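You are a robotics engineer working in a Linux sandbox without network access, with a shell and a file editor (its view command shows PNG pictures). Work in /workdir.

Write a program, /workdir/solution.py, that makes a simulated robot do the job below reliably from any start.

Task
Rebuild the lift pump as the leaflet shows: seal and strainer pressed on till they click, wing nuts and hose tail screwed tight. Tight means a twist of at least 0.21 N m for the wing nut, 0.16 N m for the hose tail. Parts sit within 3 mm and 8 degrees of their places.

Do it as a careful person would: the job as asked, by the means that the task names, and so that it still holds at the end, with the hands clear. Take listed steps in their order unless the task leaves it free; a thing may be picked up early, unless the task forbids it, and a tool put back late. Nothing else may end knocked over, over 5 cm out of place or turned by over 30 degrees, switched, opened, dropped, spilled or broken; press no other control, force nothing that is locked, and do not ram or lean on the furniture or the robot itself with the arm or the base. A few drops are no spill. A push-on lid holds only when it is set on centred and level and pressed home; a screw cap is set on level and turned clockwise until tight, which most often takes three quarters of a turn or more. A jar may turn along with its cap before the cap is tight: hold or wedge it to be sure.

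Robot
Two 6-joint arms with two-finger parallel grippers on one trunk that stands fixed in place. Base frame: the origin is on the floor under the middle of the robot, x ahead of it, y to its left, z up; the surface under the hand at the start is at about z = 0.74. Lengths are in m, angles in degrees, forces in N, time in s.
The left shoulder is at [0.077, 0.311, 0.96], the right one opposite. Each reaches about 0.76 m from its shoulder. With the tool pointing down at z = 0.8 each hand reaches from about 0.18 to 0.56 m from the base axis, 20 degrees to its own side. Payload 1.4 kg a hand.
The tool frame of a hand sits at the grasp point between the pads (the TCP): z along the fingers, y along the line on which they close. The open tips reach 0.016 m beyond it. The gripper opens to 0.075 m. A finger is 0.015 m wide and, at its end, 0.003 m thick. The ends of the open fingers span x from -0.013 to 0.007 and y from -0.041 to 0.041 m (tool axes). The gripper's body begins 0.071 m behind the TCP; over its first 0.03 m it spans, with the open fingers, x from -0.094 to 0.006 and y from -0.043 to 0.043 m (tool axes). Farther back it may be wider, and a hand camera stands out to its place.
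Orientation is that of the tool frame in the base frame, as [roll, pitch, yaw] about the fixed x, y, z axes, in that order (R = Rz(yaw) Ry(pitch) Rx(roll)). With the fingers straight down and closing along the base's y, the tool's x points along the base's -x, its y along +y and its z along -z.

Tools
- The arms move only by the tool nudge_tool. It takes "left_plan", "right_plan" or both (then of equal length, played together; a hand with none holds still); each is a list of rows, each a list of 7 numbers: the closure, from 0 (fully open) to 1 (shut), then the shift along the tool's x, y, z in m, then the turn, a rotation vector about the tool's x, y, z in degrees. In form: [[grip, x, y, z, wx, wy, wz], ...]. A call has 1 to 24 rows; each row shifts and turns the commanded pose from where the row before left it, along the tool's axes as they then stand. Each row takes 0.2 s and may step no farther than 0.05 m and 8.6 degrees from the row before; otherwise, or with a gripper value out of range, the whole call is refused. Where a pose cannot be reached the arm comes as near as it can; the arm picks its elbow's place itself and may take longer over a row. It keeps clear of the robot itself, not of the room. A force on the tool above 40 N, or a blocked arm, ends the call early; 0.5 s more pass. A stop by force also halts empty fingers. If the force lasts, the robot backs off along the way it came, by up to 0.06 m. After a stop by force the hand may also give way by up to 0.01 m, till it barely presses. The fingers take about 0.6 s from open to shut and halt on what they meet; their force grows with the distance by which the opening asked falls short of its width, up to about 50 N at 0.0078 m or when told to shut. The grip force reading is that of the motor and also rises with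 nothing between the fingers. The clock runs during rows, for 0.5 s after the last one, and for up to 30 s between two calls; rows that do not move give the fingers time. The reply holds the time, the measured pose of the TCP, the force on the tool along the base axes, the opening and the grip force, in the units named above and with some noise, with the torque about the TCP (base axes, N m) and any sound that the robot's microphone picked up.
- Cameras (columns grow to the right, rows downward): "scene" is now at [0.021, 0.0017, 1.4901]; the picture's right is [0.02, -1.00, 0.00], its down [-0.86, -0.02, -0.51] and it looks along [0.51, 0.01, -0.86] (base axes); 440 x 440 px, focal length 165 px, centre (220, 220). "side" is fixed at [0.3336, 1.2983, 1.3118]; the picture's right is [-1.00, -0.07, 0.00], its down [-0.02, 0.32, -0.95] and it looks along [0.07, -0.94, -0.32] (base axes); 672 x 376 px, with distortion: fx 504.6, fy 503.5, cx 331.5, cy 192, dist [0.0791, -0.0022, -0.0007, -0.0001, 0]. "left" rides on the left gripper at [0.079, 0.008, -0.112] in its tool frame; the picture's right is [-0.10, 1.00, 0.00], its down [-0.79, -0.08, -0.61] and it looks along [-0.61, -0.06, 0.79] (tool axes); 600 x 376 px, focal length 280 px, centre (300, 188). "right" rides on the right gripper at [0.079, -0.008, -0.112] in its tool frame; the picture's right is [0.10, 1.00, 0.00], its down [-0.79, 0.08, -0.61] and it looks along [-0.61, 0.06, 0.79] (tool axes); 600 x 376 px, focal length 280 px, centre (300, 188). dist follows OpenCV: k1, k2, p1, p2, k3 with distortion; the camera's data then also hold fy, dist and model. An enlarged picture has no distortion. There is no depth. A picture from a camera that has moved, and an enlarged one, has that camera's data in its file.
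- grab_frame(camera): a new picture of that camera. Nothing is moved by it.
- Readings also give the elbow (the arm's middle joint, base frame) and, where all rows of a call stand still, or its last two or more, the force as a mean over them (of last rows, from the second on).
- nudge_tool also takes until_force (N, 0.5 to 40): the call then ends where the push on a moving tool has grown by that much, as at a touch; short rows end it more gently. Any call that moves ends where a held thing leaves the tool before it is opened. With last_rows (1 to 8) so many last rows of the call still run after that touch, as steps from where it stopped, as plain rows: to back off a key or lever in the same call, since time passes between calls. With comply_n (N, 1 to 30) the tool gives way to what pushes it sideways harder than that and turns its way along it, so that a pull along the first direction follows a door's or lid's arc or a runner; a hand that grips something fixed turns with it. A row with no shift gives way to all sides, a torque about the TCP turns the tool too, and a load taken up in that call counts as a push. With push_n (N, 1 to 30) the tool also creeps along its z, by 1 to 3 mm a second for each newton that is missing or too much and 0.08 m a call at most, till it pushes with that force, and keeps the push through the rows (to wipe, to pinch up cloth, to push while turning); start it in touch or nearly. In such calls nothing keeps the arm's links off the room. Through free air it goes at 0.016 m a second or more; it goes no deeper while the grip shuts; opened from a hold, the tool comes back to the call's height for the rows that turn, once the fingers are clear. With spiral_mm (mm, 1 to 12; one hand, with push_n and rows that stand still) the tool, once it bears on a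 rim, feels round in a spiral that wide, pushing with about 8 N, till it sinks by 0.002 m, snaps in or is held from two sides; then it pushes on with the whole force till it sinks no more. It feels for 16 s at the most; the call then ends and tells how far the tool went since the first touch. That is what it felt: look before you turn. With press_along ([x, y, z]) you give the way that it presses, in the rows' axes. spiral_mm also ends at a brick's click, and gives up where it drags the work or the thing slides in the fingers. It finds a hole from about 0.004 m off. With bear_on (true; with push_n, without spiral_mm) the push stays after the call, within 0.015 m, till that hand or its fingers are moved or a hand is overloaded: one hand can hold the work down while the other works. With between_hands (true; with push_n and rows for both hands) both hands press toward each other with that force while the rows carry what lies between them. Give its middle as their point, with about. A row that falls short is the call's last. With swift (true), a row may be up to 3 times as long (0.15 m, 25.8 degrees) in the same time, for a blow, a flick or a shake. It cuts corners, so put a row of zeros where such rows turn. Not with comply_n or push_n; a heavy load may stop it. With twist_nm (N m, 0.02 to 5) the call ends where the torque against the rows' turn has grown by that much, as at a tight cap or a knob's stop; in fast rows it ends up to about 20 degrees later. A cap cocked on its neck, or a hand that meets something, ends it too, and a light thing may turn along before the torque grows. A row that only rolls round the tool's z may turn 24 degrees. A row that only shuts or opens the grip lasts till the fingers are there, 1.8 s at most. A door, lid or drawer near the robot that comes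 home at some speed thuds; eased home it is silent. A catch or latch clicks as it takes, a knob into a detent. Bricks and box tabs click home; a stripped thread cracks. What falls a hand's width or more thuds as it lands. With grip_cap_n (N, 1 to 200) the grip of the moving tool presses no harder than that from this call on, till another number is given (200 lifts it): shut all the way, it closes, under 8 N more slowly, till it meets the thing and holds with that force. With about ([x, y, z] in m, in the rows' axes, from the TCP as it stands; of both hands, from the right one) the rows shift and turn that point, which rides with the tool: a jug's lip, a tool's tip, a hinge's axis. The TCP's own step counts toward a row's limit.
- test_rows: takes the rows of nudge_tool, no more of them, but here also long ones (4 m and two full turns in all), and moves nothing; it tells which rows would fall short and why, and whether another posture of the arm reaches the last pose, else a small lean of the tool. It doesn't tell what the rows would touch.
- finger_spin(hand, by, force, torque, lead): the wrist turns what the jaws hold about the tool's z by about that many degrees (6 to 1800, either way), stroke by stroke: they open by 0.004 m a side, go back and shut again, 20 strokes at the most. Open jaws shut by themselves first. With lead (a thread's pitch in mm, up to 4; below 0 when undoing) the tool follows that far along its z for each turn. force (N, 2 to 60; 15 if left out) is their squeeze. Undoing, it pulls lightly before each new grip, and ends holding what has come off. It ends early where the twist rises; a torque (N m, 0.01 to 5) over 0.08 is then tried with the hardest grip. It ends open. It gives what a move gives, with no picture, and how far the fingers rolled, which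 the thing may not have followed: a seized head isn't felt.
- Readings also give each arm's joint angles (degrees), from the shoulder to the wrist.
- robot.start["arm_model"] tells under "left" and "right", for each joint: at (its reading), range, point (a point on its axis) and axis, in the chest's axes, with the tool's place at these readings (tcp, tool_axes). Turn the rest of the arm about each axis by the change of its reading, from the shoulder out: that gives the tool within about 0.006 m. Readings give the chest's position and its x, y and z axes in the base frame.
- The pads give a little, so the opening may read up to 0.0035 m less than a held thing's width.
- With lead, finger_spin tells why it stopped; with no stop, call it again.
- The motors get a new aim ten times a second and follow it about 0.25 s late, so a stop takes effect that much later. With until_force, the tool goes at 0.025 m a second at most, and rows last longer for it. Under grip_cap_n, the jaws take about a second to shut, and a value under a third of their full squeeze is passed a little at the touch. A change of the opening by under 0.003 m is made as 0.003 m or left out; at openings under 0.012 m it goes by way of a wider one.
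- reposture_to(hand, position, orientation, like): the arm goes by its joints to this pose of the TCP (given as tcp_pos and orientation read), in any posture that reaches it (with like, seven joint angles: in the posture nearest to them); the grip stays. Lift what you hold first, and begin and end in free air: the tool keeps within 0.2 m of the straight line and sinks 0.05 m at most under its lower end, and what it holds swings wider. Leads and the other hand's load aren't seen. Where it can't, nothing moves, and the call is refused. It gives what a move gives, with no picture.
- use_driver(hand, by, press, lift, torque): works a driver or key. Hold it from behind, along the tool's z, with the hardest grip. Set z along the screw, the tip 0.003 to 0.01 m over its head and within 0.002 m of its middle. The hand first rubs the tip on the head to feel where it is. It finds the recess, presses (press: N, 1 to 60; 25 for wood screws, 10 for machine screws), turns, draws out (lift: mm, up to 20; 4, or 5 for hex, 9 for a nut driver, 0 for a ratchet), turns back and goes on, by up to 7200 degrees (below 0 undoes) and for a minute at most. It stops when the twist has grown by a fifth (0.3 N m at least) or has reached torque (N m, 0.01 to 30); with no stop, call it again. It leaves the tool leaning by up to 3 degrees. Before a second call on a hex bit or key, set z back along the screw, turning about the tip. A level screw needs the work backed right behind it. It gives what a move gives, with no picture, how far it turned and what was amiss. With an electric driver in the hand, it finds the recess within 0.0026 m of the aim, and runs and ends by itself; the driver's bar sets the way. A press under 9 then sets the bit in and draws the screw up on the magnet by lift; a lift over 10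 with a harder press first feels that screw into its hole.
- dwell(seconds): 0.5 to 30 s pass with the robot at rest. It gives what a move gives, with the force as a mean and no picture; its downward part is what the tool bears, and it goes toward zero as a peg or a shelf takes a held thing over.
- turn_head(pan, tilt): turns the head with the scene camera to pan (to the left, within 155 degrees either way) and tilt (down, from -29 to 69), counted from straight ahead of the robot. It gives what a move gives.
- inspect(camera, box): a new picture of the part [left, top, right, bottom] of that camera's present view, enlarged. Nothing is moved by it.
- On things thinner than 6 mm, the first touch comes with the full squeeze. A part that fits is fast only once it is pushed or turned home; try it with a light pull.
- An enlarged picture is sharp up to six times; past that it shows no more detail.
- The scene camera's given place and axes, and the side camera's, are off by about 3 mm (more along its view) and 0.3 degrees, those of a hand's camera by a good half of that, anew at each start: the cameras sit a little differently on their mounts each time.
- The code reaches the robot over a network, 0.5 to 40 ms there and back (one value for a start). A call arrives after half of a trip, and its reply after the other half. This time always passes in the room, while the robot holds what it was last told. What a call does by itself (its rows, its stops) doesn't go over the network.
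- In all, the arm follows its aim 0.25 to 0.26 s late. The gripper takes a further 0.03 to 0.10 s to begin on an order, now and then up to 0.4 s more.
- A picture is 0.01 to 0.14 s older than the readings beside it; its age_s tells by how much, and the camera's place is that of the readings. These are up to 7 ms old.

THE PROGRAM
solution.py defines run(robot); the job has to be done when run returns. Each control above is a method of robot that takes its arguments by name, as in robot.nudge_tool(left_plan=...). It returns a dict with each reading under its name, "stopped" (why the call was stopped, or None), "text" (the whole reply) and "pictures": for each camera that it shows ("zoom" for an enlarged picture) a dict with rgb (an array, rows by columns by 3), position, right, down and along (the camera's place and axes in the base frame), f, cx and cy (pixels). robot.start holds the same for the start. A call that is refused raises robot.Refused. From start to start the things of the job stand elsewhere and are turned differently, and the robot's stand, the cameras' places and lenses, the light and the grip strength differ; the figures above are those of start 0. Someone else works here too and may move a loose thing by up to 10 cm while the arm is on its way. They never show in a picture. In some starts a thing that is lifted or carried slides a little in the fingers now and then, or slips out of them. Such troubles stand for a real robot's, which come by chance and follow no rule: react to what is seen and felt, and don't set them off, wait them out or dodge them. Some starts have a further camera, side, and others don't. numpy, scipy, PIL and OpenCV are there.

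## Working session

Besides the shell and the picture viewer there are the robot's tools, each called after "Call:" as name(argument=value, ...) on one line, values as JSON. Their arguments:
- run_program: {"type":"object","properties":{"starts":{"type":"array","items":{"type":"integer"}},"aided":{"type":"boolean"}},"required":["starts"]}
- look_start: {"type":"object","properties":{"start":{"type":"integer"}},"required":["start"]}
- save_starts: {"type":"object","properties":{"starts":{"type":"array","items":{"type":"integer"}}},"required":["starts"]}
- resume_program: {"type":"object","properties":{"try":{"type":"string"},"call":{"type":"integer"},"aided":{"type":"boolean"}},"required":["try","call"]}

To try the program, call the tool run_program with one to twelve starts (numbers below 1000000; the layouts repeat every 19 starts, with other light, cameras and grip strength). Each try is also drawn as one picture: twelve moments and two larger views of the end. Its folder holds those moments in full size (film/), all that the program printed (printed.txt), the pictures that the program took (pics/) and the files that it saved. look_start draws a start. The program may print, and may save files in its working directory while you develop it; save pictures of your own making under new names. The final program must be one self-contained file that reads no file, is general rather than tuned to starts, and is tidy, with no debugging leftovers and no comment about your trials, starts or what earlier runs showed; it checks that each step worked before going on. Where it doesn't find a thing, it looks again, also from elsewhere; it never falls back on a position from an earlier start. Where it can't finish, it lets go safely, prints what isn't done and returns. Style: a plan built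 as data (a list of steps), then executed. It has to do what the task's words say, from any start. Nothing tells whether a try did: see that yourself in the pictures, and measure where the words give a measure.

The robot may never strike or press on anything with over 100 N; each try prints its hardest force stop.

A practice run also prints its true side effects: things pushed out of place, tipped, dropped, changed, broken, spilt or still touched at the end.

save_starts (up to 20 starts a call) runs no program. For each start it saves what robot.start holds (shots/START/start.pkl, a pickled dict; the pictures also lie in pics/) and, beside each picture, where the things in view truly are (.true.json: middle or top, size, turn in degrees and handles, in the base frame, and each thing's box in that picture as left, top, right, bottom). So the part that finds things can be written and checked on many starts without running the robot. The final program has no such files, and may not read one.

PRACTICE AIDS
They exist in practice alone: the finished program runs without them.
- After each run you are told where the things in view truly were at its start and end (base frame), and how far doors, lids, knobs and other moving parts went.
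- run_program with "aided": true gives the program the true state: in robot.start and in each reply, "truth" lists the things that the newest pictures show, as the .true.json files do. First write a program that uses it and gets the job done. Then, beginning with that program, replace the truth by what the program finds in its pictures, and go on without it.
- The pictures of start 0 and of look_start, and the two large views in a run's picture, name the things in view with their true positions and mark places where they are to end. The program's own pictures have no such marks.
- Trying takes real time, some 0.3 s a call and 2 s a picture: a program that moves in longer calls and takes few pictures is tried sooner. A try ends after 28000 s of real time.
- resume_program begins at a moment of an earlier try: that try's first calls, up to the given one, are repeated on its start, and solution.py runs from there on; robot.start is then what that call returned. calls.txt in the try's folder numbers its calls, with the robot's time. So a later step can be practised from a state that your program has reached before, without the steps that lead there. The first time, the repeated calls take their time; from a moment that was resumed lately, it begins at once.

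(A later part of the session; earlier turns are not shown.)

```bash
cd /workdir; cat dev/find.py; cat dev/harness.py dev/full.py; cat build.sh; cat lg.sh
```

```text
# ---------------------------------------------------------------- finding things

def overview(robot):
    """The scene camera's view of the table, put together from enlarged pieces."""
    wide = robot.grab_frame(camera='scene')['pictures']['scene']
    at, size, side, zoom = camera_pose(wide), np.array(wide['rgb'].shape[1::-1]), 88, 5
    corners = Picture(wide, at).project(grid((190, 800), (-480, 480), [TABLE_TOP]).reshape(-1, 3))
    low, high = np.clip([corners.min(0), corners.max(0)], 0, size).astype(int)
    count = np.minimum(np.ceil((high - low) / side).astype(int), size // side)
    left, top = np.minimum(low, size - side * count).tolist()

    def piece(u, v):
        rgb = robot.inspect(camera='scene', box=[u, v, u + side, v + side])['pictures']['zoom']['rgb']
        exposure = wide['rgb'][v:v + side, u:u + side].mean((0, 1)) / (rgb.mean((0, 1)) + 0.01)
        return cv2.resize(rgb, (zoom * side, zoom * side)) * exposure

    rgb = np.vstack([np.hstack([piece(left + side * i, top + side * j) for i in range(count[0])]) for j in range(count[1])])
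    return Picture(dict(rgb=rgb, f=zoom * wide['f'], cx=zoom * (wide['cx'] - left), cy=zoom * (wide['cy'] - top)), at)


def find_board(picture, others):
    """The kit's pose in the overview."""
    guesses = [pose((x, 0, BOARD_TOP)) @ spin(a) for x in (340, 440, 540) for a in (-12, -6, 0, 6, 12)]
    fits = []
    for _, T, guess in search(picture.shrunk(4), KIT, guesses, 36)[:3]:
        T = pose(picture.on_level(picture.project(T[:3, 3]), BOARD_TOP), guess[:3, :3])
        fits.append(fit([picture], KIT, T, T, spread((20, 20, 5), (0.5, 0.5, 5)), others, (24, 16, 10, 6, 4, 3)))
    best = max(fits, key=lambda result: result.share, default=None)
    if best is None or best.share < 0.4:
        raise Trouble('the kit is not to be seen')
    return best.T


def find_leaflet(picture, board):
    """The pose of the leaflet, which stands behind the kit; or None."""
    guesses = [pose((board[0, 3] + 175, y, TABLE_TOP)) @ spin(a) for y in (-90, 0, 90) for a in range(-15, 16, 3)]
    fits, others = [], [(KIT, board)]
    for _, T, guess in search(picture.shrunk(4), LEAFLET, guesses, 18, others)[:8]:
        T = pose(picture.on_level(picture.project(T[:3, 3]), TABLE_TOP), guess[:3, :3])
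        fits.append(fit([picture], LEAFLET, T, T, spread((20, 20, 0.5), (0.2, 0.2, 5)), others, (24, 16, 10, 6, 4)))
    fits = [result for result in fits if result.share > 0.45 and BOARD.distance((inv(board) @ result.T)[None, :3, 3]) > 18]
    return max(fits, key=lambda result: result.share).T if fits else None


def wood_colour(picture, board, others=()):
    X = apply(board, grid(range(-115, 116, 10), range(-280, 281, 10), [0]).reshape(-1, 3))
    X = X[picture.contains(X) & ~picture.hidden(X, [(PUMP, board), *others])]
    return np.median(picture.sample(picture.project(X)[None])[0], 0)


def likeness(bench, picture, part, others):
    """How much each pixel has the part's colour and not the ground's; nothing where other things are known to be."""
    tint, shade = picture.tint(picture.smooth), np.log((picture.smooth[..., 1] + 4) / (picture.wood[1] + 4))
    ground = 3.3
    for end in (np.array([0.27, -0.22]), bench.table_tint):
        along = np.clip(tint @ end / (end @ end), 0, 1.1)
        ground = np.minimum(ground, norm(tint - along[..., None] * end) / 0.045)
    like = 0.5 + 0.5 * np.tanh((ground ** 2 - norm((tint - part.tint) / part.tint_spread) ** 2) / 4)
    like *= np.clip(0.5 + 4 * np.minimum(shade - part.shades[0], part.shades[1] - shade), 0, 1)
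    v, u = np.nonzero(like > 0.05)
    X = picture.on_level(np.c_[u, v], TABLE_TOP)
    known = np.zeros(like.shape, np.uint8)
    known[v, u] = ~bench.on_table(X - 10 * EX) | picture.hidden(X, others) | (bench.from_clutter(X) < 3)
    return np.where(cv2.dilate(known, np.ones((3, 3))), 0, like).astype(np.float32)


def may_lean(bench, part, T):
    ring = bench.ground([apply(T, part.middle) + polar(part.radius + 3, a) for a in range(0, 360, 20)])
    return np.ptp(ring) > 1


def touch_down(bench, part, T, eye):
    """T slid along the line of sight till the part just touches what it lies on."""
    slides = np.arange(-12, 12.1, 0.75)[:, None] * unit(apply(T, part.middle) - eye)
    P = apply(T, part.points[::2]) + slides[:, None]
    gaps = bench.gaps(P.reshape(-1, 3)).reshape(len(slides), -1).min(1)
    return shifted(T, slides[(np.abs(gaps) + 0.1 * norm(slides)).argmin()])


def ways_to_lie(bench, picture, part, pixel):
    """Poses that a part may have whose middle shows at the pixel."""
    def lying(R, level):
        T = shifted(part.standing(R), level * EZ)
        middle = apply(T, part.middle)
        return shifted(T, picture.on_level(pixel, middle[2]) - middle)

    rests = [(rot(EZ * yaw) @ rot(EX * tilt) @ rot(EZ * roll), roll)
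             for tilt, roll, _ in part.rests for yaw in range(0, 360 if tilt % 180 else part.period, 15)]
    middle = picture.on_level(pixel, TABLE_TOP + 15)
    ring = np.array([polar(part.radius + 3, a) for a in range(0, 360, 20)])
    heights = bench.ground(middle + np.vstack([ring, 0.4 * ring, 0 * EZ]))
    poses = [lying(R, level) for level in np.unique(heights) for R, _ in rests]
    if np.ptp(heights) > 5:
        edge = np.cross(unit((heights[:len(ring)] > heights.min()) @ ring + 1e-6 * EX), EZ)
        poses += [lying(rot(edge * lean) @ R, heights.min())
                  for lean in range(15, int(1500 / part.radius), 15) for R, roll in rests if not roll]
    return poses


def read_marks(picture, part, T):
    """Of the poses that show the same outline as T, the one that the impeller's flat or the strainer's slots bear out."""
    def brightness(at, P):
        return np.log(picture.sample(picture.project(apply(at, P))[None])[0].sum(1) + 12)

    if part is IMPELLER:
        flat = grid((-1, 0, 1), [-3.5], [15]).reshape(-1, 3)
        return max((T @ spin(a) for a in range(0, 360, 60)), key=lambda at: brightness(at, flat).sum())
    if part is STRAINER and abs(T[2, 2]) > 0.7:
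        flip = turned(np.eye(4), part.middle, 180 * EX)
        T = T if T[2, 2] > 0 else T @ flip
        ring = np.abs(np.fft.rfft(brightness(T, [polar(10, a, 22) for a in range(0, 360, 5)])))
        return T if ring[12] > 3 * np.median(ring[8:17]) + 0.3 else T @ flip
    return T


class Sighting:
    """A pose of a part, with how well its edges (share) and its colour (overlap) bear it out."""

    def __init__(self, T, share=0.0, overlap=0.0, score=-1.0):
        self.T, self.share, self.overlap, self.score = T, share, overlap, score
        self.merit = share + overlap


def identify(bench, picture, part, guesses, reach, others):
    """The best Sighting of a part within reach (mm) of the guessed poses."""
    best, middle = Sighting(guesses[0]), apply(guesses[0], part.middle)
    if not picture.contains(middle):
        return best
    picture, scale = picture.cut(middle, 1.3 * part.radius + reach), picture.scale(middle)
    small = picture.shrunk(int(np.clip(round(part.radius * scale / 16), 1, 6)))
    like = likeness(bench, small, part, others)
    paint, others = (1.35 * like - 0.35) / 300, [*others, (BOARD, bench.board)]
    reaches = [int(np.clip(r * scale, 3, 14)) for r in (2.5, 1.8, 1.2, 0.7, 0.5)]

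    def covered(T):
        uv, inside = small.silhouette(part, T)
        return uv[inside]

    def oddness(T):
        """What speaks against a pose: that the part leans, hovers or is sunk into the kit."""
        ground = bench.gaps(apply(T, part.points[::3])).min()
        return min(0.15, part.leans(T[2, :3]).min() / 120) + np.clip(0.06 * (abs(ground) - 2.5), 0, 0.2)

    found, eye = [], picture.at[:3, 3]
    for score, T, guess in search(small, part.shape, guesses, reach * small.scale(middle), others, paint, covered)[:60]:
        ray, start = apply(T, part.middle) - eye, apply(guess, part.middle) - eye
        level = ray * (1, 1, 100)
        T = shifted(guess, ray * (level @ start) / (level @ ray) - start)
        found.append((oddness(T) - score, T))
    for _, T in sorted(found, key=lambda match: match[0])[:8]:
        lean = 1 if abs(T[2, 2]) > 0.99 else 4
        if may_lean(bench, part, T):
            T = fit([picture], part.shape, T, T, spread((10, 10, 4), (15, 15, 30)), others, reaches[:4]).T
            T, lean = touch_down(bench, part, T, eye), 5
        doubt = spread((10, 10, 0.8), (lean, lean, 30)) + spread(0, (0, 0, 8), T[:3, :3])
        result = fit([picture], part.shape, T, T, doubt, others, reaches)
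        uv, inside = small.silhouette(part, result.T)
        values = ndimage.map_coordinates(like, uv[:, ::-1].T, order=1)
        inside &= ~small.hidden(small.on_level(uv, apply(result.T, part.middle)[2]), others)
        inside &= bench.from_clutter(small.on_level(uv, TABLE_TOP)) > 3
        overlap = values[inside].sum() / (inside.sum() + values[~inside].sum() + 5)
        score = (1.35 * values[inside] - 0.35).sum() / 300 + result.share * result.count / (result.count + 20) - oddness(result.T)
        if score > best.score:
            best = Sighting(result.T, result.share, overlap, score)
    return best


def blobs(bench, picture, part, others):
    """Pixels at which much of a part's colour is gathered, the strongest first."""
    scale = picture.scale(picture.on_level(picture.size / 2, BOARD_TOP))
    small = picture.shrunk(max(1, int(scale * 2.5)))
    radius = part.radius * scale * small.f / picture.f
    mass = cv2.GaussianBlur(likeness(bench, small, part, others), (0, 0), 0.55 * radius, borderType=cv2.BORDER_CONSTANT)
    v, u = np.nonzero((mass == ndimage.maximum_filter(mass, int(1.5 * radius))) & (mass > 0.06))
    return (np.c_[u, v][np.argsort(-mass[v, u])] - small.c) * picture.f / small.f + picture.c


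def spot(bench, picture, part, others, pixels):
    """Sightings of a kind of part, lying in any way, at the pixels; the surest first."""
    def seen_as(kind, pixel):
        return identify(bench, picture, kind, ways_to_lie(bench, picture, kind, pixel), 0.5 * kind.radius, others)

    found = []
    for pixel in pixels:
        sighting = seen_as(part, pixel)
        if sighting.merit > 0.4 and (part not in LOOKALIKES or seen_as(LOOKALIKES[part], pixel).merit < sighting.merit + 0.05):
            found.append(sighting)
    return sorted(found, key=lambda sighting: -sighting.merit)


def trace(picture, part, guesses, reach, doubt, others):
    """The best Fit of a part's edges alone, within reach (mm) of the guessed poses."""
    middle = apply(guesses[0], part.middle)
    small = picture.shrunk(int(np.clip(picture.scale(middle) / 2.5, 1, 4)))
    found = search(small, part.shape, guesses, reach * small.scale(middle), others)[:3]
    fits = [fit([picture], part.shape, T, guess, doubt, others) for _, T, guess in found]
    return max(fits, key=lambda result: result.share * result.count / (result.count + 20), default=Fit(guesses[0]))


# ======================= development harness (not part of the final program)
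import pickle, io, time as _time, sys as _sys, traceback as _tb, base64, zlib
np.set_printoptions(precision=2, suppress=True, linewidth=200)
_LOG = open('log.txt', 'w'); _T0 = _time.time(); _N = [0]; _NOW = [0.0]; _CALLS = [0]; _LAST = {}; _DEPTH = [0]
def log(*a):
    print('[%4d %6.1f %4.0f]' % (_CALLS[0], _NOW[0], _time.time() - _T0), ' ' * _DEPTH[0], *a, file=_LOG); _LOG.flush()
def tl(T): return 'p %s yaw %.0f tilt %.0f side %.0f' % (T[:3, 3].round(1), bearing(np.cross(T[:3, 1], EZ)), tool_tilt(T), np.degrees(np.arcsin(T[2, 1])))
def th(t): return '%s mid %s tilt %.0f yaw %.0f' % (t.part.name, t.middle.round(1), angle_between(t.T[:3, 2], EZ), bearing(t.T[:3, 0]))
def overlay(name, p, items, others=(), extra=None):
    im = np.clip(p.smooth, 0, 255).astype(np.uint8)[:, :, ::-1].copy()
    for k, (shape, T) in enumerate(items):
        P, n = p.outline(shape, T, others, spacing=6)
        for u in p.project(apply(T, P)):
            cv2.circle(im, tuple(np.round(u * 16).astype(int)), 9, [(255, 0, 255), (0, 255, 0), (255, 255, 0), (0, 0, 255)][k % 4], -1, cv2.LINE_AA, 4)
    _N[0] += 1; fn = 'o%03d_%s' % (_N[0], name.replace(' ', '')); cv2.imwrite(fn + '.jpg', im)
    shot = dict(f=p.shot['f'], cx=p.shot['cx'], cy=p.shot['cy'], jpg=cv2.imencode('.jpg', np.clip(p.shot['rgb'], 0, 255).astype(np.uint8)[:, :, ::-1], [1, 96, cv2.IMWRITE_JPEG_SAMPLING_FACTOR, cv2.IMWRITE_JPEG_SAMPLING_FACTOR_444])[1])
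    open(fn + '.pkl', 'wb').write(dumps(dict(shot=shot, at=p.at, wood=p.wood, T=[T for _, T in items], extra=extra)))
    return fn
_pi = Picture.__init__
def _pinit(self, shot, at, wood=None):
    _pi(self, shot, at, wood); self.shot = shot
Picture.__init__ = _pinit
class Spy:
    def __init__(self, robot): self._r = robot; self.start = robot.start; self.Refused = robot.Refused; self.truth = robot.start.get('truth')
    def __getattr__(self, name):
        f = getattr(self._r, name)
        def call(**k):
            r = f(**k); _CALLS[0] += 1; _NOW[0] = r.get('time_s', _NOW[0]); self.last = r
            if r.get('truth'): self.truth = r['truth']
            odd = [l for l in r['text'].split('\n') if not l.startswith(('stops so far', 'time_s', 'left_', 'right_', 'chest', 'head', 'left joints', 'right joints'))]
            if name not in ('grab_frame', 'inspect') and odd or r['stopped'] or r.get('heard'):
                log('   <%s %s> %s' % (name, {a: b for a, b in k.items() if 'plan' not in a and a not in ('position', 'orientation')}, ' | '.join(odd)[:300]))
            return r
        return call
def true_of(robot, part):
    return [((np.array(t['centre']) * 1000).round(0).tolist(), t['yaw'], t['tilt']) for t in robot.truth or [] if NAMES.get(t['name']) is part]
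def _keep(name):
    f = globals()[name]
    def g(*a, **k):
        _LAST[name] = r = f(*a, **k); _LAST.setdefault('all' + name, []).append(r); del _LAST['all' + name][:-4]; return r
    globals()[name] = g
for _n in ('fit', 'identify', 'trace', 'overview'): _keep(_n)
def _wrap(cls, name, before=None, after=None):
    f = getattr(cls, name)
    def g(self, *a, **k):
        ctx = before(self, *a, **k) if before else None
        _DEPTH[0] += 1
        try: r = f(self, *a, **k)
        except Exception as e:
            _DEPTH[0] -= 1
            if not getattr(e, 'logged', 0): e.logged = 1; log('!!', name, type(e).__name__, e, '' if isinstance(e, Trouble) else _tb.format_exc())
            raise
        _DEPTH[0] -= 1
        if after: after(self, r, ctx, *a, **k)
        return r
    setattr(cls, name, g)
_wrap(Arm, 'look', None, lambda s, r, c, *a, **k: _LAST.update(pic=r))
_wrap(Arm, 'learn', lambda s, *a, **k: s.tool(), lambda s, r, c, pics, shape, T, place, others=(), **k: log('learn', s.hand, r, '%.2f n%d' % (_LAST['fit'].share, _LAST['fit'].count), gap(c, s.tool()), 'q3 %.0f' % s.q[2], overlay('learn', pics[-1].but(at=place(s.error)), [(shape, T)], others) if not r or norm(gap(c, s.tool())[:3]) > 2.5 else ''))
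_wrap(Arm, 'settle', lambda s, *a, **k: _CALLS[0], lambda s, r, c, T, *a, **k: log('settle', gap(T, s.tool()), 'tries', _CALLS[0] - c))
_wrap(Arm, 'grip', None, lambda s, r, c, o, *a, **k: log('grip', s.hand, '%.1f -> %.1f' % (o, s.opening)) if o < 13 else None)
_wrap(Crew, 'travel', lambda s, arm, T: log('travel', arm.hand, tl(T)))
def _surveyed(s, r, c):
    log('SURVEY board', s.bench.board[:3, 3], '%.1f' % bearing(s.bench.board[:3, 0]), 'leaflet', s.bench.leaflet[:2, 3].round(), '%.0f' % bearing(s.bench.leaflet[:3, 0]), overlay('survey', _LAST['overview'], [(t.part.shape, t.T) for t in s.bench.loose]))
    for t in s.bench.loose: log('    ', th(t))
    log('    runners-up', [(t.part.name, t.middle.round()) for t in s.runners_up])
_wrap(Crew, 'survey', None, _surveyed)
def _sighted(s, r, c, arm, thing, reach, anyhow=False):
    log('sight', r, th(thing), 'moved', gap(c, thing.T), [('%.2f/%.2f/%.2f' % (x.share, x.overlap, x.score)) for x in _LAST['allidentify'][-1 - anyhow:]], true_of(s.robot, thing.part) if anyhow else '',
        overlay('sight' + thing.part.name, _LAST['pic'], [(thing.part.shape, thing.T)], s.occluders(arm), dict(bench=s.bench, part=thing.part, T=c, tool=arm.tool(), opening=arm.opening) if anyhow or not r else None))
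_wrap(Crew, 'sight', lambda s, arm, thing, *a, **k: thing.T, _sighted)
def _held(s, r, c, arm, *a, **k):
    h = arm.held
    log('held', r, h.part.name, '%.2f' % _LAST['trace'].share, gap(c, h.T), 'open %.1f' % arm.opening, 'world', th(Thing(h.part, arm.tool() @ h.T)), true_of(s.robot, h.part) if a else '', overlay('held' + h.part.name, _LAST['pic'].but(at=arm.mount()), [(h.part.shape, h.T)], [(hand_shape(arm.opening), np.eye(4))], dict(before=c, opening=arm.opening, grasp=h.grasp)))
_wrap(Crew, 'sight_held', lambda s, arm, *a, **k: arm.held.T, _held)
_wrap(Crew, 'locate', lambda s, part: log('LOCATE', part.name))
_choose = next_move
def next_move(*a, **k):
    t = _time.time(); m = _choose(*a, **k)
    log('choose', m and (m.arm.hand, tl(m.start), 'w %.0f/%.0f' % (m.grasp.width, m.opening), m.grasp.spot, 'direct' if m.direct else 'detour', 'rough' * (m.grasp not in m.grasp.part.grasps), 'c%.0f %.1fs' % (m.cost, _time.time() - t))); return m
_wrap(Job, 'take', lambda s, thing, move: log('TAKE', th(thing)))
_wrap(Job, 'set_down', lambda s, arm: log('SET DOWN'), lambda s, r, c, arm: log('set down', th(s.bench.loose[0])))
_wrap(Job, 'put_on', lambda s, arm, step: log('PUT ON'))
_wrap(Job, 'feel_in', lambda s, *a: _CALLS[0], lambda s, r, c, arm, T: log('feel_in', r, gap(T, arm.tool())[:3], 'calls', _CALLS[0] - c, 'F', s.robot.last[arm.hand + '_wrist_force']))
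_wrap(Job, 'start_thread', None, lambda s, r, c, arm, step, T: log('started', tl(T), '->', tl(arm.tool()), 'z %.1f' % ((arm.tool() @ arm.held.T)[2, 3] - BOARD_TOP)))
_wrap(Job, 'find_on_seat', None, lambda s, r, c, arm, step: log('on seat', step.part.name, bool(r), '%.2f' % _LAST['trace'].share, gap(s.seat(step), _LAST['trace'].T), tl(arm.tool())[-26:], [t for t in true_of(s.robot, step.part) if norm(np.array(t[0]) - s.seat(step)[:3, 3]) < 30], overlay('seat', _LAST['pic'], [(step.part.shape, _LAST['trace'].T)], s.occluders(arm) + [(PUMP, s.bench.board)])))
_wrap(Job, 'press', lambda s, step, thing, most: (log('PRESS', most), _LAST.update(press=1)), lambda s, r, c, *a: (log('pressed', r.heard), _LAST.update(press=0)))
_wrap(Job, 'screw', lambda s, step, thing: log('SCREW'))
_wrap(Job, 'tighten', lambda s, *a: _LAST.update(tight=1), lambda s, r, c, *a: (_LAST.update(tight=0), log('tighten', r)))
_wrap(Arm, 'run', None, lambda s, r, c, *a, **k: log('   lag %.2f twist %.2f open %.1f wring %.2f' % ((s.aim - s.q)[5], s.twist, s.opening, s.wringing())) if _LAST.get('tight') else None)
_wrap(Arm, 'run', None, lambda s, r, c, path, pace=1, *a, **k: log('   F', s.robot.last[s.hand + '_wrist_force'], s.tool()[:3, 3]) if _LAST.get('press') and pace == 0.4 else None)
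_wrap(Job, 'recover', lambda s: (_LAST.update(tight=0, press=0), log('RECOVER')))
_AG = [None, 0]
def _step(s, step):
    _AG[:] = step, (_AG[1] + 1 if _AG[0] is step else 0); again = _AG[1]
    log('STEP', 10 - len(s.todo), step.part.name, 'again', again); checkpoint(s, '%d_%d' % (10 - len(s.todo), again))
_wrap(Job, 'carry_out', _step)
class _P(pickle.Pickler):
    def persistent_id(self, o):
        if isinstance(o, Spy): return ('robot',)
        if isinstance(o, Part): return ('part', PARTS.index(o))
        if isinstance(o, Step): return ('step', [x is o for x in PLAN].index(True))
        if isinstance(o, type) and globals().get(o.__name__) is o and o.__module__ == Job.__module__: return ('class', o.__name__)
        if isinstance(o, np.ndarray) and o.ndim == 3 and o.size > 3e5: return ('zeros', o.shape)
def dumps(o):
    b = io.BytesIO(); _P(b).dump(o); return b.getvalue()
def checkpoint(job, name):
    open('ck_%s.pkl' % name, 'wb').write(dumps(dict(calls=_CALLS[0], job=job)))
def dev_run(robot, main, seconds):
    dog = watchdog(seconds); robot = Spy(robot)
    try:
        if BLOB:
            st = loads(zlib.decompress(base64.b64decode(BLOB)), robot); _CALLS[0] = st['calls']; job = st['job']
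            job.get_ready = lambda again: None
        else: job = Job(robot)
        main(job)
    except Exception: log(_tb.format_exc()); print(_tb.format_exc()[-600:])
    log('END'); dog.cancel()
TRIES = 5
def run(robot): dev_run(robot, Job.work, 5200)
#!/bin/bash
# usage: build.sh experiment [checkpoint.pkl]  (dev build with harness);  build.sh final
cd /workdir/dev
if [ "$1" = final ]; then cat head.py geo.py vis.py kin.py models.py arm.py plan.py find.py job.py > ../solution.py; else
cat geo.py vis.py kin.py models.py arm.py plan.py find.py job.py truth.py dog.py harness.py > ../solution.py
if [ -n "$2" ]; then python3 - <<PY >> ../solution.py
import base64,zlib,sys
sys.path.insert(0,'/workdir/dev')
from off import *
b=open('/workdir/$2','rb').read(); print('BLOB = %r' % base64.b64encode(zlib.compress(b)))
print('resume at call', loads(b)['calls'], file=sys.stderr)
PY
else echo "BLOB = None" >> ../solution.py; fi
cat $1.py >> ../solution.py; fi
python3 -c "import ast;ast.parse(open('/workdir/solution.py').read())"
#!/bin/bash
# lg.sh run_dir from_call to_call [grep -v pattern]
awk -v a=$2 -v b=$3 '{n=substr($0,2,4)+0; if (n>=a && n<=b) print}' $1/log.txt | grep -v "${4:-travel\|learn.*True}" | sed -E 's/^\[ *([0-9]+) +[0-9.]+ +[0-9]+\]/\1/; s/\[\(\[.*\)\]//; s/  +/ /g; s/wing nut/nut/g; s/array//g; s/ o([0-9]+)_[a-z]*/ o\1/' | cut -c1-${W:-200}
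```

```bash
cd /workdir; cat dev/geo.py dev/vis.py dev/kin.py dev/head.py; ls runs | tail -12
```

```text
import collections
import contextlib
import copy
import functools
import itertools

import cv2
import numpy as np
from scipy import ndimage
from scipy.spatial import ConvexHull
from scipy.spatial.transform import Rotation

EX, EY, EZ = np.eye(3)


# ---------------------------------------------------------------- poses (mm, degrees)

def rot(vec):
    """Rotation matrix of a rotation vector in degrees."""
    return cv2.Rodrigues(np.radians(np.asarray(vec, float)))[0]


def rotvec(R):
    return np.degrees(Rotation.from_matrix(R).as_rotvec())


def pose(p=(0, 0, 0), R=None):
    T = np.eye(4)
    T[:3, 3] = p
    if R is not None:
        T[:3, :3] = R
    return T


def spin(angle):
    return pose(R=rot(EZ * angle))


def turned(T, centre, vec):
    """T turned by the rotation vector vec about the point centre."""
    return pose(centre, rot(vec)) @ pose(-centre) @ T


def inv(T):
    return pose(-T[:3, :3].T @ T[:3, 3], T[:3, :3].T)


def apply(T, P):
    return np.asarray(P, float) @ T[:3, :3].T + T[:3, 3]


def grid(*axes):
    """Points at all combinations of the values along the axes."""
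    return np.stack(np.meshgrid(*axes, indexing='ij'), -1).astype(float)


def shifted(T, d):
    return pose(T[:3, 3] + d, T[:3, :3])


def moved(T, d):
    """T shifted by d[:3] and turned by d[3:] about its own origin, both along the outer axes."""
    return pose(T[:3, 3] + d[:3], rot(d[3:]) @ T[:3, :3])


def gap(A, B):
    """The d for which moved(A, d) is B."""
    return np.r_[B[:3, 3] - A[:3, 3], rotvec(B[:3, :3] @ A[:3, :3].T)]


def norm(v):
    return np.linalg.norm(v, axis=-1)


def unit(v):
    return v / np.maximum(norm(v), 1e-12)[..., None]


def wrap(angle, period=360.0):
    return (angle + period / 2) % period - period / 2


def polar(r, angle, z=0.0):
    return np.array([r * np.cos(np.radians(angle)), r * np.sin(np.radians(angle)), z])


def bearing(v):
    return np.degrees(np.arctan2(v[1], v[0]))


def angle_between(a, b):
    return np.degrees(np.arccos(np.clip(unit(a) @ unit(b), -1, 1)))


def rot_onto(a, b):
    """The smallest rotation that takes the direction a to b."""
    return rot(unit(np.cross(a, b) + 1e-9 * EX) * angle_between(a, b))


# ---------------------------------------------------------------- solids

class Lathe:
    """Solid of revolution about a vertical axis; the profile (r, z) runs anticlockwise."""

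    def __init__(self, profile, at=(0, 0), rings=None):
        self.a = np.array(profile, float)
        self.b = np.roll(self.a, -1, 0)
        self.at = np.array([at[0], at[1], 0.0])
        self.rings = range(len(self.a)) if rings is None else rings

    def edges(self, eye, step):
        """Points and tangents along the rims and along the outline seen from eye."""
        e = eye - self.at
        P, D = [], []
        for r, z in self.a[list(self.rings)]:
            if r > 0:
                t = np.linspace(0, 2 * np.pi, max(12, int(2 * np.pi * r / step)), endpoint=False)
                P.append(np.c_[r * np.cos(t), r * np.sin(t), z + 0 * t])
                D.append(np.c_[-np.sin(t), np.cos(t), 0 * t])
        for (r0, z0), (r1, z1) in zip(self.a, self.b):
            if z1 - z0 > 0.9 and max(r0, r1) > 0:
                c = (r0 + (r1 - r0) / (z1 - z0) * (e[2] - z0)) / max(np.hypot(e[0], e[1]), 1e-6)
                n = max(1, int((z1 - z0) / step))
                s = (np.arange(n)[:, None] + 0.5) / n
                for side in (-1, 1) if abs(c) < 1 else ():
                    t = bearing(e) + side * np.degrees(np.arccos(c))
                    p, q = polar(r0, t, z0), polar(r1, t, z1)
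                    P.append(p + s * (q - p))
                    D.append(np.tile(unit(q - p), (n, 1)))
        if not P:
            return np.zeros((0, 3)), np.zeros((0, 3))
        return np.vstack(P) + self.at, np.vstack(D)

    def blocks(self, P, U, near, far):
        """Whether the rays from P along U meet the surface between the distances near and far."""
        P = P - self.at
        hit = np.zeros(len(P), bool)
        uu, pu, pp = (U[:, :2] ** 2).sum(1), (P[:, :2] * U[:, :2]).sum(1), (P[:, :2] ** 2).sum(1)
        with np.errstate(all='ignore'):
            for (r0, z0), (r1, z1) in zip(self.a, self.b):
                if abs(z1 - z0) < 1e-6:
                    t = (z0 - P[:, 2]) / U[:, 2]
                    r = np.sqrt(pp + 2 * t * pu + t * t * uu)
                    hit |= (t > near) & (t < far) & (r >= min(r0, r1)) & (r <= max(r0, r1))
                elif max(r0, r1) > 0:
                    k = (r1 - r0) / (z1 - z0)
                    m, n = r0 + k * (P[:, 2] - z0), k * U[:, 2]
                    A, B = uu - n * n, pu - m * n
                    root = np.sqrt(B * B - A * (pp - m * m))
                    for t in ((-B - root) / A, (-B + root) / A):
                        z = P[:, 2] + t * U[:, 2]
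                        hit |= (t > near) & (t < far) & (z >= min(z0, z1)) & (z <= max(z0, z1))
        return hit

    def distance(self, P):
        """Signed distance, below zero inside."""
        Q = np.c_[norm(P[:, :2] - self.at[:2]) + 1e-9, P[:, 2]][:, None] - self.a
        d = self.b - self.a
        s = np.clip((Q * d).sum(2) / (d * d).sum(1), 0, 1)
        on_axis = (self.a[:, 0] == 0) & (self.b[:, 0] == 0)
        dist = norm(Q - s[..., None] * d)[:, ~on_axis].min(1)
        crosses = (Q[..., 1] >= 0) != (Q[..., 1] >= d[:, 1])
        right = (Q[..., 0] * d[:, 1] - Q[..., 1] * d[:, 0]) * d[:, 1] < 0
        return np.where((crosses & right).sum(1) % 2, -dist, dist)


class Wire:
    """A line through some corners, which hides nothing."""

    def __init__(self, corners):
        self.corners = np.array(corners, float)
        self.lines = [(i, i + 1) for i in range(len(corners) - 1)]

    def edges(self, eye, step):
        P, D = [np.zeros((0, 3))], [np.zeros((0, 3))]
        for i, j in self.lines:
            p, q = self.corners[i], self.corners[j]
            n = int(norm(q - p) / step + 0.4)
            P.append(p + (np.arange(n)[:, None] + 0.5) / max(n, 1) * (q - p))
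            D.append(np.tile(unit(q - p), (n, 1)))
        return np.vstack(P), np.vstack(D)

    def blocks(self, P, U, near, far):
        return np.zeros(len(P), bool)

    def distance(self, P):
        return np.full(len(P), np.inf)


class Convex(Wire):
    """Convex hull of some corners."""

    def __init__(self, corners, drawn=True):
        super().__init__(corners)
        hull = ConvexHull(self.corners)
        self.planes = np.unique(hull.equations.round(6), axis=0)
        self.lines = sorted({tuple(sorted(set(hull.simplices[i]) & set(hull.simplices[j])))
                             for i, near in enumerate(hull.neighbors) for j in near
                             if drawn and hull.equations[i, :3] @ hull.equations[j, :3] < 0.97})

    def blocks(self, P, U, near, far):
        height, rate = P @ self.planes[:, :3].T + self.planes[:, 3], U @ self.planes[:, :3].T
        t = -height / np.where(np.abs(rate) < 1e-9, 1e-9, rate)
        enter = np.where(rate <= -1e-9, t, near).max(1)
        return np.minimum(np.where(rate > -1e-9, t, np.inf).min(1), far) > np.maximum(enter, near)

    def distance(self, P):
        return (P @ self.planes[:, :3].T + self.planes[:, 3]).max(1)


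def box(xs, ys, zs, turn=0.0, drawn=True):
    return Convex(apply(spin(turn), [(x, y, z) for x in xs for y in ys for z in zs]), drawn)


def tube(inner, outer, z0, z1, at=(0, 0)):
    return Lathe([(inner, z0), (outer, z0), (outer, z1), (inner, z1)], at)


class Shape:
    """A union of solids."""

    def __init__(self, *solids):
        self.solids = solids

    def distance(self, P):
        return np.min([s.distance(P) for s in self.solids], 0)

    def hides(self, P, eye, T=np.eye(4)):
        """Whether the shape, at the pose T, stands between the points P and the eye."""
        P, eye = apply(inv(T), P), apply(inv(T), eye)
        U, far = unit(eye - P), norm(eye - P)
        return np.any([s.blocks(P, U, 0.25, far) for s in self.solids], 0)

    def visible_edges(self, eye, step, wanted=None):
        found = [s.edges(eye, step) for s in self.solids]
        P, D = np.vstack([p for p, _ in found]), np.vstack([d for _, d in found])
        owner = np.repeat(np.arange(len(found)), [len(p) for p, _ in found])
        keep = np.ones(len(P), bool) if wanted is None else wanted(P)
        keep[keep] = ~self.hides(P[keep], eye)
        for i, s in enumerate(self.solids):
            others = keep & (owner != i)
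            keep[others] = s.distance(P[others]) > 0.05
        return P[keep], D[keep]


# ---------------------------------------------------------------- pictures and model fitting

class Picture:
    """An image with its pinhole model; at is the camera's pose, and wood the colour that the board has in it."""

    def __init__(self, shot, at, wood=None):
        self.f, self.c, self.at, self.wood = shot['f'], np.array([shot['cx'], shot['cy']]) - 0.5, at, wood
        self.smooth = cv2.GaussianBlur(shot['rgb'].astype(np.float32), (0, 0), 0.8)

    @property
    def size(self):
        return np.array(self.smooth.shape[1::-1])

    def but(self, **changes):
        twin = copy.copy(self)
        vars(twin).update(changes)
        return twin

    def shrunk(self, k):
        w, h = self.size // k
        small = cv2.resize(self.smooth[:h * k, :w * k], (w, h), interpolation=cv2.INTER_AREA)
        return self.but(f=self.f / k, c=(self.c + 0.5) / k - 0.5, smooth=small)

    def cut(self, point, radius):
        """The part of it that shows a ball."""
        middle, half = np.clip(self.project(point), 0, self.size), 1.2 * radius * self.scale(point) + 12
        low, high = np.maximum(middle - half, 0).astype(int), (middle + half).astype(int)
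        return self.but(c=self.c - low, smooth=self.smooth[low[1]:high[1], low[0]:high[0]])

    def scale(self, point):
        return self.f / max(self.local(point)[2], 50)

    def local(self, X):
        return (X - self.at[:3, 3]) @ self.at[:3, :3]

    def project(self, X):
        X = self.local(X)
        return self.f * X[..., :2] / np.maximum(X[..., 2:], 1.0) + self.c

    def ray(self, uv):
        return (uv - self.c) / self.f @ self.at[:3, :2].T + self.at[:3, 2]

    def on_level(self, uv, z):
        """The points at the height z that the pixels uv show."""
        ray = self.ray(uv)
        return self.at[:3, 3] + ray * (z - self.at[2, 3]) / np.minimum(ray[..., 2:], -0.05)

    def contains(self, X, margin=3):
        uv = self.project(X)
        return (self.local(X)[..., 2] > 30) & np.all((uv > margin) & (uv < self.size - 1 - margin), -1)

    def sample(self, uv):
        uv = uv.astype(np.float32)
        return cv2.remap(self.smooth, uv[..., 0], uv[..., 1], cv2.INTER_LINEAR, borderMode=cv2.BORDER_REPLICATE)

    def tint(self, rgb):
        """Red and blue against green, counted from the wood's."""
        level = np.log((rgb + 4) / (self.wood + 4))
        return level[..., ::2] - level[..., 1:2]

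    def hidden(self, X, others):
        hidden = np.zeros(len(X), bool)
        for shape, T in others:
            hidden |= shape.hides(X, self.at[:3, 3], T)
        return hidden

    def silhouette(self, part, T):
        """Pixels of a grid over a part, and which of them it covers."""
        middle = apply(T, part.middle)
        steps = np.linspace(-1.25, 1.25, 27) * part.radius * self.scale(middle)
        uv = self.project(middle) + grid(steps, steps).reshape(-1, 2)
        return uv, self.hidden(self.at[:3, 3] + 2000 * self.ray(uv), [(part.shape, T)])

    def outline(self, shape, T, others=(), spacing=7):
        """The shape's visible edge points (own frame) and their normals in the image."""
        eye = (inv(T) @ self.at)[:3, 3]
        P, D = shape.visible_edges(eye, max(0.4, spacing * norm(eye) / self.f), lambda P: self.contains(apply(T, P)))
        free = ~self.hidden(apply(T, P), others)
        P, D = P[free], D[free]
        t = unit(self.project(apply(T, P + 0.01 * D)) - self.project(apply(T, P)))
        return P, t[:, ::-1] * [-1, 1]

    def edges_near(self, uv, n, reach):
        """Offsets along the normals n, and strengths, of the three best edges within reach."""
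        s = np.arange(-reach - 2, reach + 3)
        line = uv[:, None] + s[:, None] * n[:, None]
        side = 1.5 * (n[:, ::-1] * [-1, 1])[:, None]
        colour = (self.sample(line) + self.sample(line + side) + self.sample(line - side)) / 3
        slope = norm(colour[:, 2:] - colour[:, :-2]) / 2
        a, b, c = slope[:, :-2], slope[:, 1:-1], slope[:, 2:]
        peak = np.where((b > a) & (b >= c), b, 0)
        offset = s[2:-2] + 0.5 * (a - c) / np.minimum(a - 2 * b + c, -1e-6)
        best = np.argsort(-peak * np.exp(-0.5 * (s[2:-2] / reach) ** 2), 1)[:, :3]
        level = np.take_along_axis(norm(colour[:, 2:-2]), best, 1)
        return np.take_along_axis(offset, best, 1), np.take_along_axis(peak, best, 1) / (1.5 + 0.012 * level)

    def responses(self):
        """Edge response across eight directions."""
        gy, gx = np.gradient(np.log(cv2.GaussianBlur(self.smooth, (0, 0), 0.7) + 25), axis=(0, 1))
        xx, xy, yy = (gx * gx).sum(2), (gx * gy).sum(2), (gy * gy).sum(2)
        maps = []
        for a in np.arange(8) * np.pi / 8:
            across = xx * np.cos(a) ** 2 + 2 * xy * np.cos(a) * np.sin(a) + yy * np.sin(a) ** 2
            m = np.maximum(across / (xx + yy + 1e-9) - 0.4, 0) ** 2 / 0.36 * np.tanh(np.sqrt(xx + yy) / 0.07)
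            maps.append(cv2.GaussianBlur(m, (0, 0), 0.8))
        maps = np.array(maps)
        return maps - maps.mean(0)


def search(picture, shape, guesses, reach, others=(), paint=None, covered=None):
    """Slide each guessed pose over the picture by up to reach pixels; (score, pose, guess), best first.

    The score counts edges and, if given, the values of the image paint at the pixels covered(pose).
    """
    r = int(reach) + 1
    maps = [*picture.responses(), np.zeros(picture.size[::-1]) if paint is None else paint]
    windows = np.lib.stride_tricks.sliding_window_view(np.pad(maps, ((0, 0), (r, r), (r, r))), (2 * r + 1,) * 2, (1, 2))

    def total(layer, uv):
        u, v = np.clip(np.round(uv), 0, picture.size - 1).astype(int).T
        return windows[layer, v, u].sum(0)

    found = []
    for T in guesses:
        P, n = picture.outline(shape, T, others, spacing=3)
        if len(P) < 8:
            continue
        direction = np.round(np.arctan2(n[:, 1], n[:, 0]) / (np.pi / 8)).astype(int) % 8
        score = total(direction, picture.project(apply(T, P))) / (len(P) + 10)
        if paint is not None:
            score += total(8, covered(T))
        v, u = np.unravel_index(score.argmax(), score.shape)
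        centre = picture.project(apply(T, P.mean(0)))
        a, b = picture.ray(centre), picture.ray(centre + (u - r, v - r))
        found.append((score[v, u], turned(T, picture.at[:3, 3], rotvec(rot_onto(a, b))), T))
    return sorted(found, key=lambda x: -x[0])


class Fit:
    """Result of fit(): the pose, what the pictures tell about it, and how well they agree."""

    def __init__(self, T, info=np.zeros((6, 6)), share=0.0, count=0):
        self.T, self.info, self.share, self.count = T, info, share, count


def fit(pictures, shape, T, mean, cov, others=(), reaches=(12, 8, 5, 3, 3)):
    """Pose of shape from its edges in the pictures, from T on, under a Gaussian prior."""
    prior = np.linalg.inv(cov)
    info, share, count = np.zeros((6, 6)), 0.0, 0
    for reach in reaches:
        seen = []
        for picture in pictures:
            P, n = picture.outline(shape, T, others)
            if len(P):
                uv = picture.project(apply(T, P))
                offset, strength = picture.edges_near(uv, n, reach)
                seen.append((picture, P, n, (uv * n).sum(1)[:, None] + offset, strength))
        count = sum(len(s[1]) for s in seen)
        if count < 12:
            return Fit(mean)
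        for width in np.array([0.6, 0.45, 0.33, 0.25]) * reach:
            info, pull, agree = np.zeros((6, 6)), np.zeros(6), 0.0
            for picture, P, n, target, strength in seen:
                X = apply(T, P)
                miss = target - (picture.project(X) * n).sum(1)[:, None]
                weight = np.tanh(strength / 2) ** 2 / (1 + (miss / width) ** 2) ** 2
                best = weight.argmax(1)[:, None]
                miss, weight = np.take_along_axis(miss, best, 1)[:, 0], np.take_along_axis(weight, best, 1)[:, 0]
                C = picture.local(X)
                g = (picture.f / C[:, 2:] * np.c_[n, -(n * C[:, :2]).sum(1) / C[:, 2]]) @ picture.at[:3, :3].T
                J = np.c_[g, np.radians(np.cross(X - T[:3, 3], g))]
                trust = 1 / (1.0 + len(P) / 100)
                info += trust * (J.T * weight) @ J
                pull += trust * (J.T * weight) @ miss
                agree += weight.sum()
            T = moved(T, np.linalg.solve(info + prior, pull + prior @ gap(T, mean)))
            share = agree / count
    return Fit(T, info, share, count)


def spread(shift, turn, R=np.eye(3)):
    """Covariance of a pose from standard deviations along and about the axes R."""
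    cov = np.zeros((6, 6))
    cov[:3, :3] = R @ np.diag(np.square(np.ones(3) * shift)) @ R.T
    cov[3:, 3:] = R @ np.diag(np.square(np.ones(3) * turn)) @ R.T
    return cov


# ---------------------------------------------------------------- arm kinematics

JOINTS = [0, 1, 3, 4, 5, 6]


def camera_pose(shot):
    axes = np.stack([shot['right'], shot['down'], shot['along']], 1)
    return pose(np.array(shot['position']) * 1000, Rotation.from_matrix(axes).as_matrix())


def read_pose(reply, hand):
    R = Rotation.from_euler('xyz', reply[hand + '_orientation'], degrees=True).as_matrix()
    return pose(np.array(reply[hand + '_tcp_pos']) * 1000, R)


def tool_pose(p, yaw, tilt):
    """Fingers down, leaning by tilt toward the bearing yaw, the camera behind them."""
    return pose(p, rot(EZ * yaw) @ rot(-EY * tilt) @ np.diag([-1.0, 1.0, -1.0]))


class Chain:
    """Kinematics of an arm: a turret, three joints in its plane (as complex numbers), wrist yaw and roll."""

    def __init__(self, start, hand):
        model = start['arm_model'][hand]
        home = np.array(model['at'])[JOINTS]
        points, axes = np.array(model['point'])[JOINTS] * 1000, np.array(model['axis'])[JOINTS]
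        self.low, self.high = np.array(model['range'])[JOINTS].T
        self.base = pose(np.array(start['chest position']) * 1000, np.array(start['chest axes']).T) @ pose(points[0])
        wrist = points[5] + axes[5] * ((points[4] - points[5]) @ axes[5])
        x, _, z = apply(spin(-home[0] * axes[0, 2]), np.array([*points[1:4], wrist]) - points[0]).T
        self.shoulder = x[0] + 1j * z[0]
        self.bones = np.diff(x + 1j * z) * np.exp(1j * np.radians(np.cumsum(home[1:4])))
        self.wrist = np.array(model['tool_axes']) @ (wrist - np.array(model['tcp']) * 1000)

    def knuckles(self, q):
        bones = self.bones * np.exp(-1j * np.radians(np.cumsum(q[1:4])))
        return self.shoulder + np.r_[0, np.cumsum(bones)]

    def forward(self, q):
        wrist = self.knuckles(q)[3]
        R = rot(EY * sum(q[1:4])) @ rot(EX * (q[4] - 90)) @ rot(EZ * q[5])
        return self.base @ spin(q[0]) @ pose((wrist.real, 0, wrist.imag), R) @ pose(-self.wrist)

    def inverse(self, T):
        """Joint angles for one pose or an array of poses; NaN where out of reach."""
        T = inv(self.base) @ T @ pose(self.wrist)
        turret = np.arctan2(T[..., 1, 3], T[..., 0, 3])
        c, s = np.cos(turret)[..., None], np.sin(turret)[..., None]
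        X, Y, Z = c * T[..., 0, :] + s * T[..., 1, :], c * T[..., 1, :] - s * T[..., 0, :], T[..., 2, :]
        pitch = np.arctan2(X[..., 2], Z[..., 2]) % (2 * np.pi)
        span = X[..., 3] + 1j * Z[..., 3] - self.shoulder - self.bones[2] * np.exp(-1j * pitch)
        a, b = self.bones[:2]
        with np.errstate(invalid='ignore'):
            upper = np.angle(span) + np.arccos((abs(span) ** 2 + abs(a) ** 2 - abs(b) ** 2) / (2 * abs(span) * abs(a)))
            fore = np.angle(span - abs(a) * np.exp(1j * upper))
            first, second = np.angle(a) - upper, np.angle(b) - fore
            return np.degrees(np.stack([turret, first, second - first, pitch - second,
                                        np.arccos(Y[..., 2]), np.arctan2(Y[..., 0], Y[..., 1])], -1))

    def leeway(self, q):
        """Degrees to the nearest joint limit, the stretched elbow included."""
        stretched = np.degrees(np.angle(self.bones[1] / self.bones[0]))
        room = np.minimum(q - self.low, self.high - q).min(-1)
        return np.nan_to_num(np.minimum(room, (q[..., 2] - stretched - 15) / 2), nan=-99)

    def load(self, q):
        """Rough torques of gravity about the joints, in N m."""
        T = inv(self.base @ spin(q[0])) @ self.forward(q)
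        r = self.knuckles(q).real
        hand = apply(T, (-35, 0, -100))
        masses, reach = np.array([1.5, 1.0, 0.85, 0.75]), np.r_[(r[:-1] + r[1:]) / 2, hand[0]]
        torque = 0.75 * np.cross(hand - (r[3], 0, hand[2]), -EZ)
        return 0.00981 * np.r_[0, [masses[i:] @ (reach[i:] - r[i]) for i in range(3)],
                               torque @ rot(EY * sum(q[1:4]))[:, 0], torque @ T[:3, 2]]
"""Rebuild the lift pump: seal, impeller, gasket, cover, wing nuts, strainer, poppet and hose tail.

The scene camera finds the kit and the loose parts by fitting models of them to its picture. Each arm learns its own
errors from the pump as its camera sees it. The steps of PLAN are then carried out in turn: a part is found from close
by, taken (and stood upright first if it lies), measured in the hand, put on its place, pressed or screwed home, and
checked by sight, by its click or by its twist. A step that fails is taken up again from a new look.
"""
029_start52
029_start53
029_start54
030_start38
031_start26
031_start34
031_start35
031_start36
032_start42
032_start50
032_start72
032_start73
```

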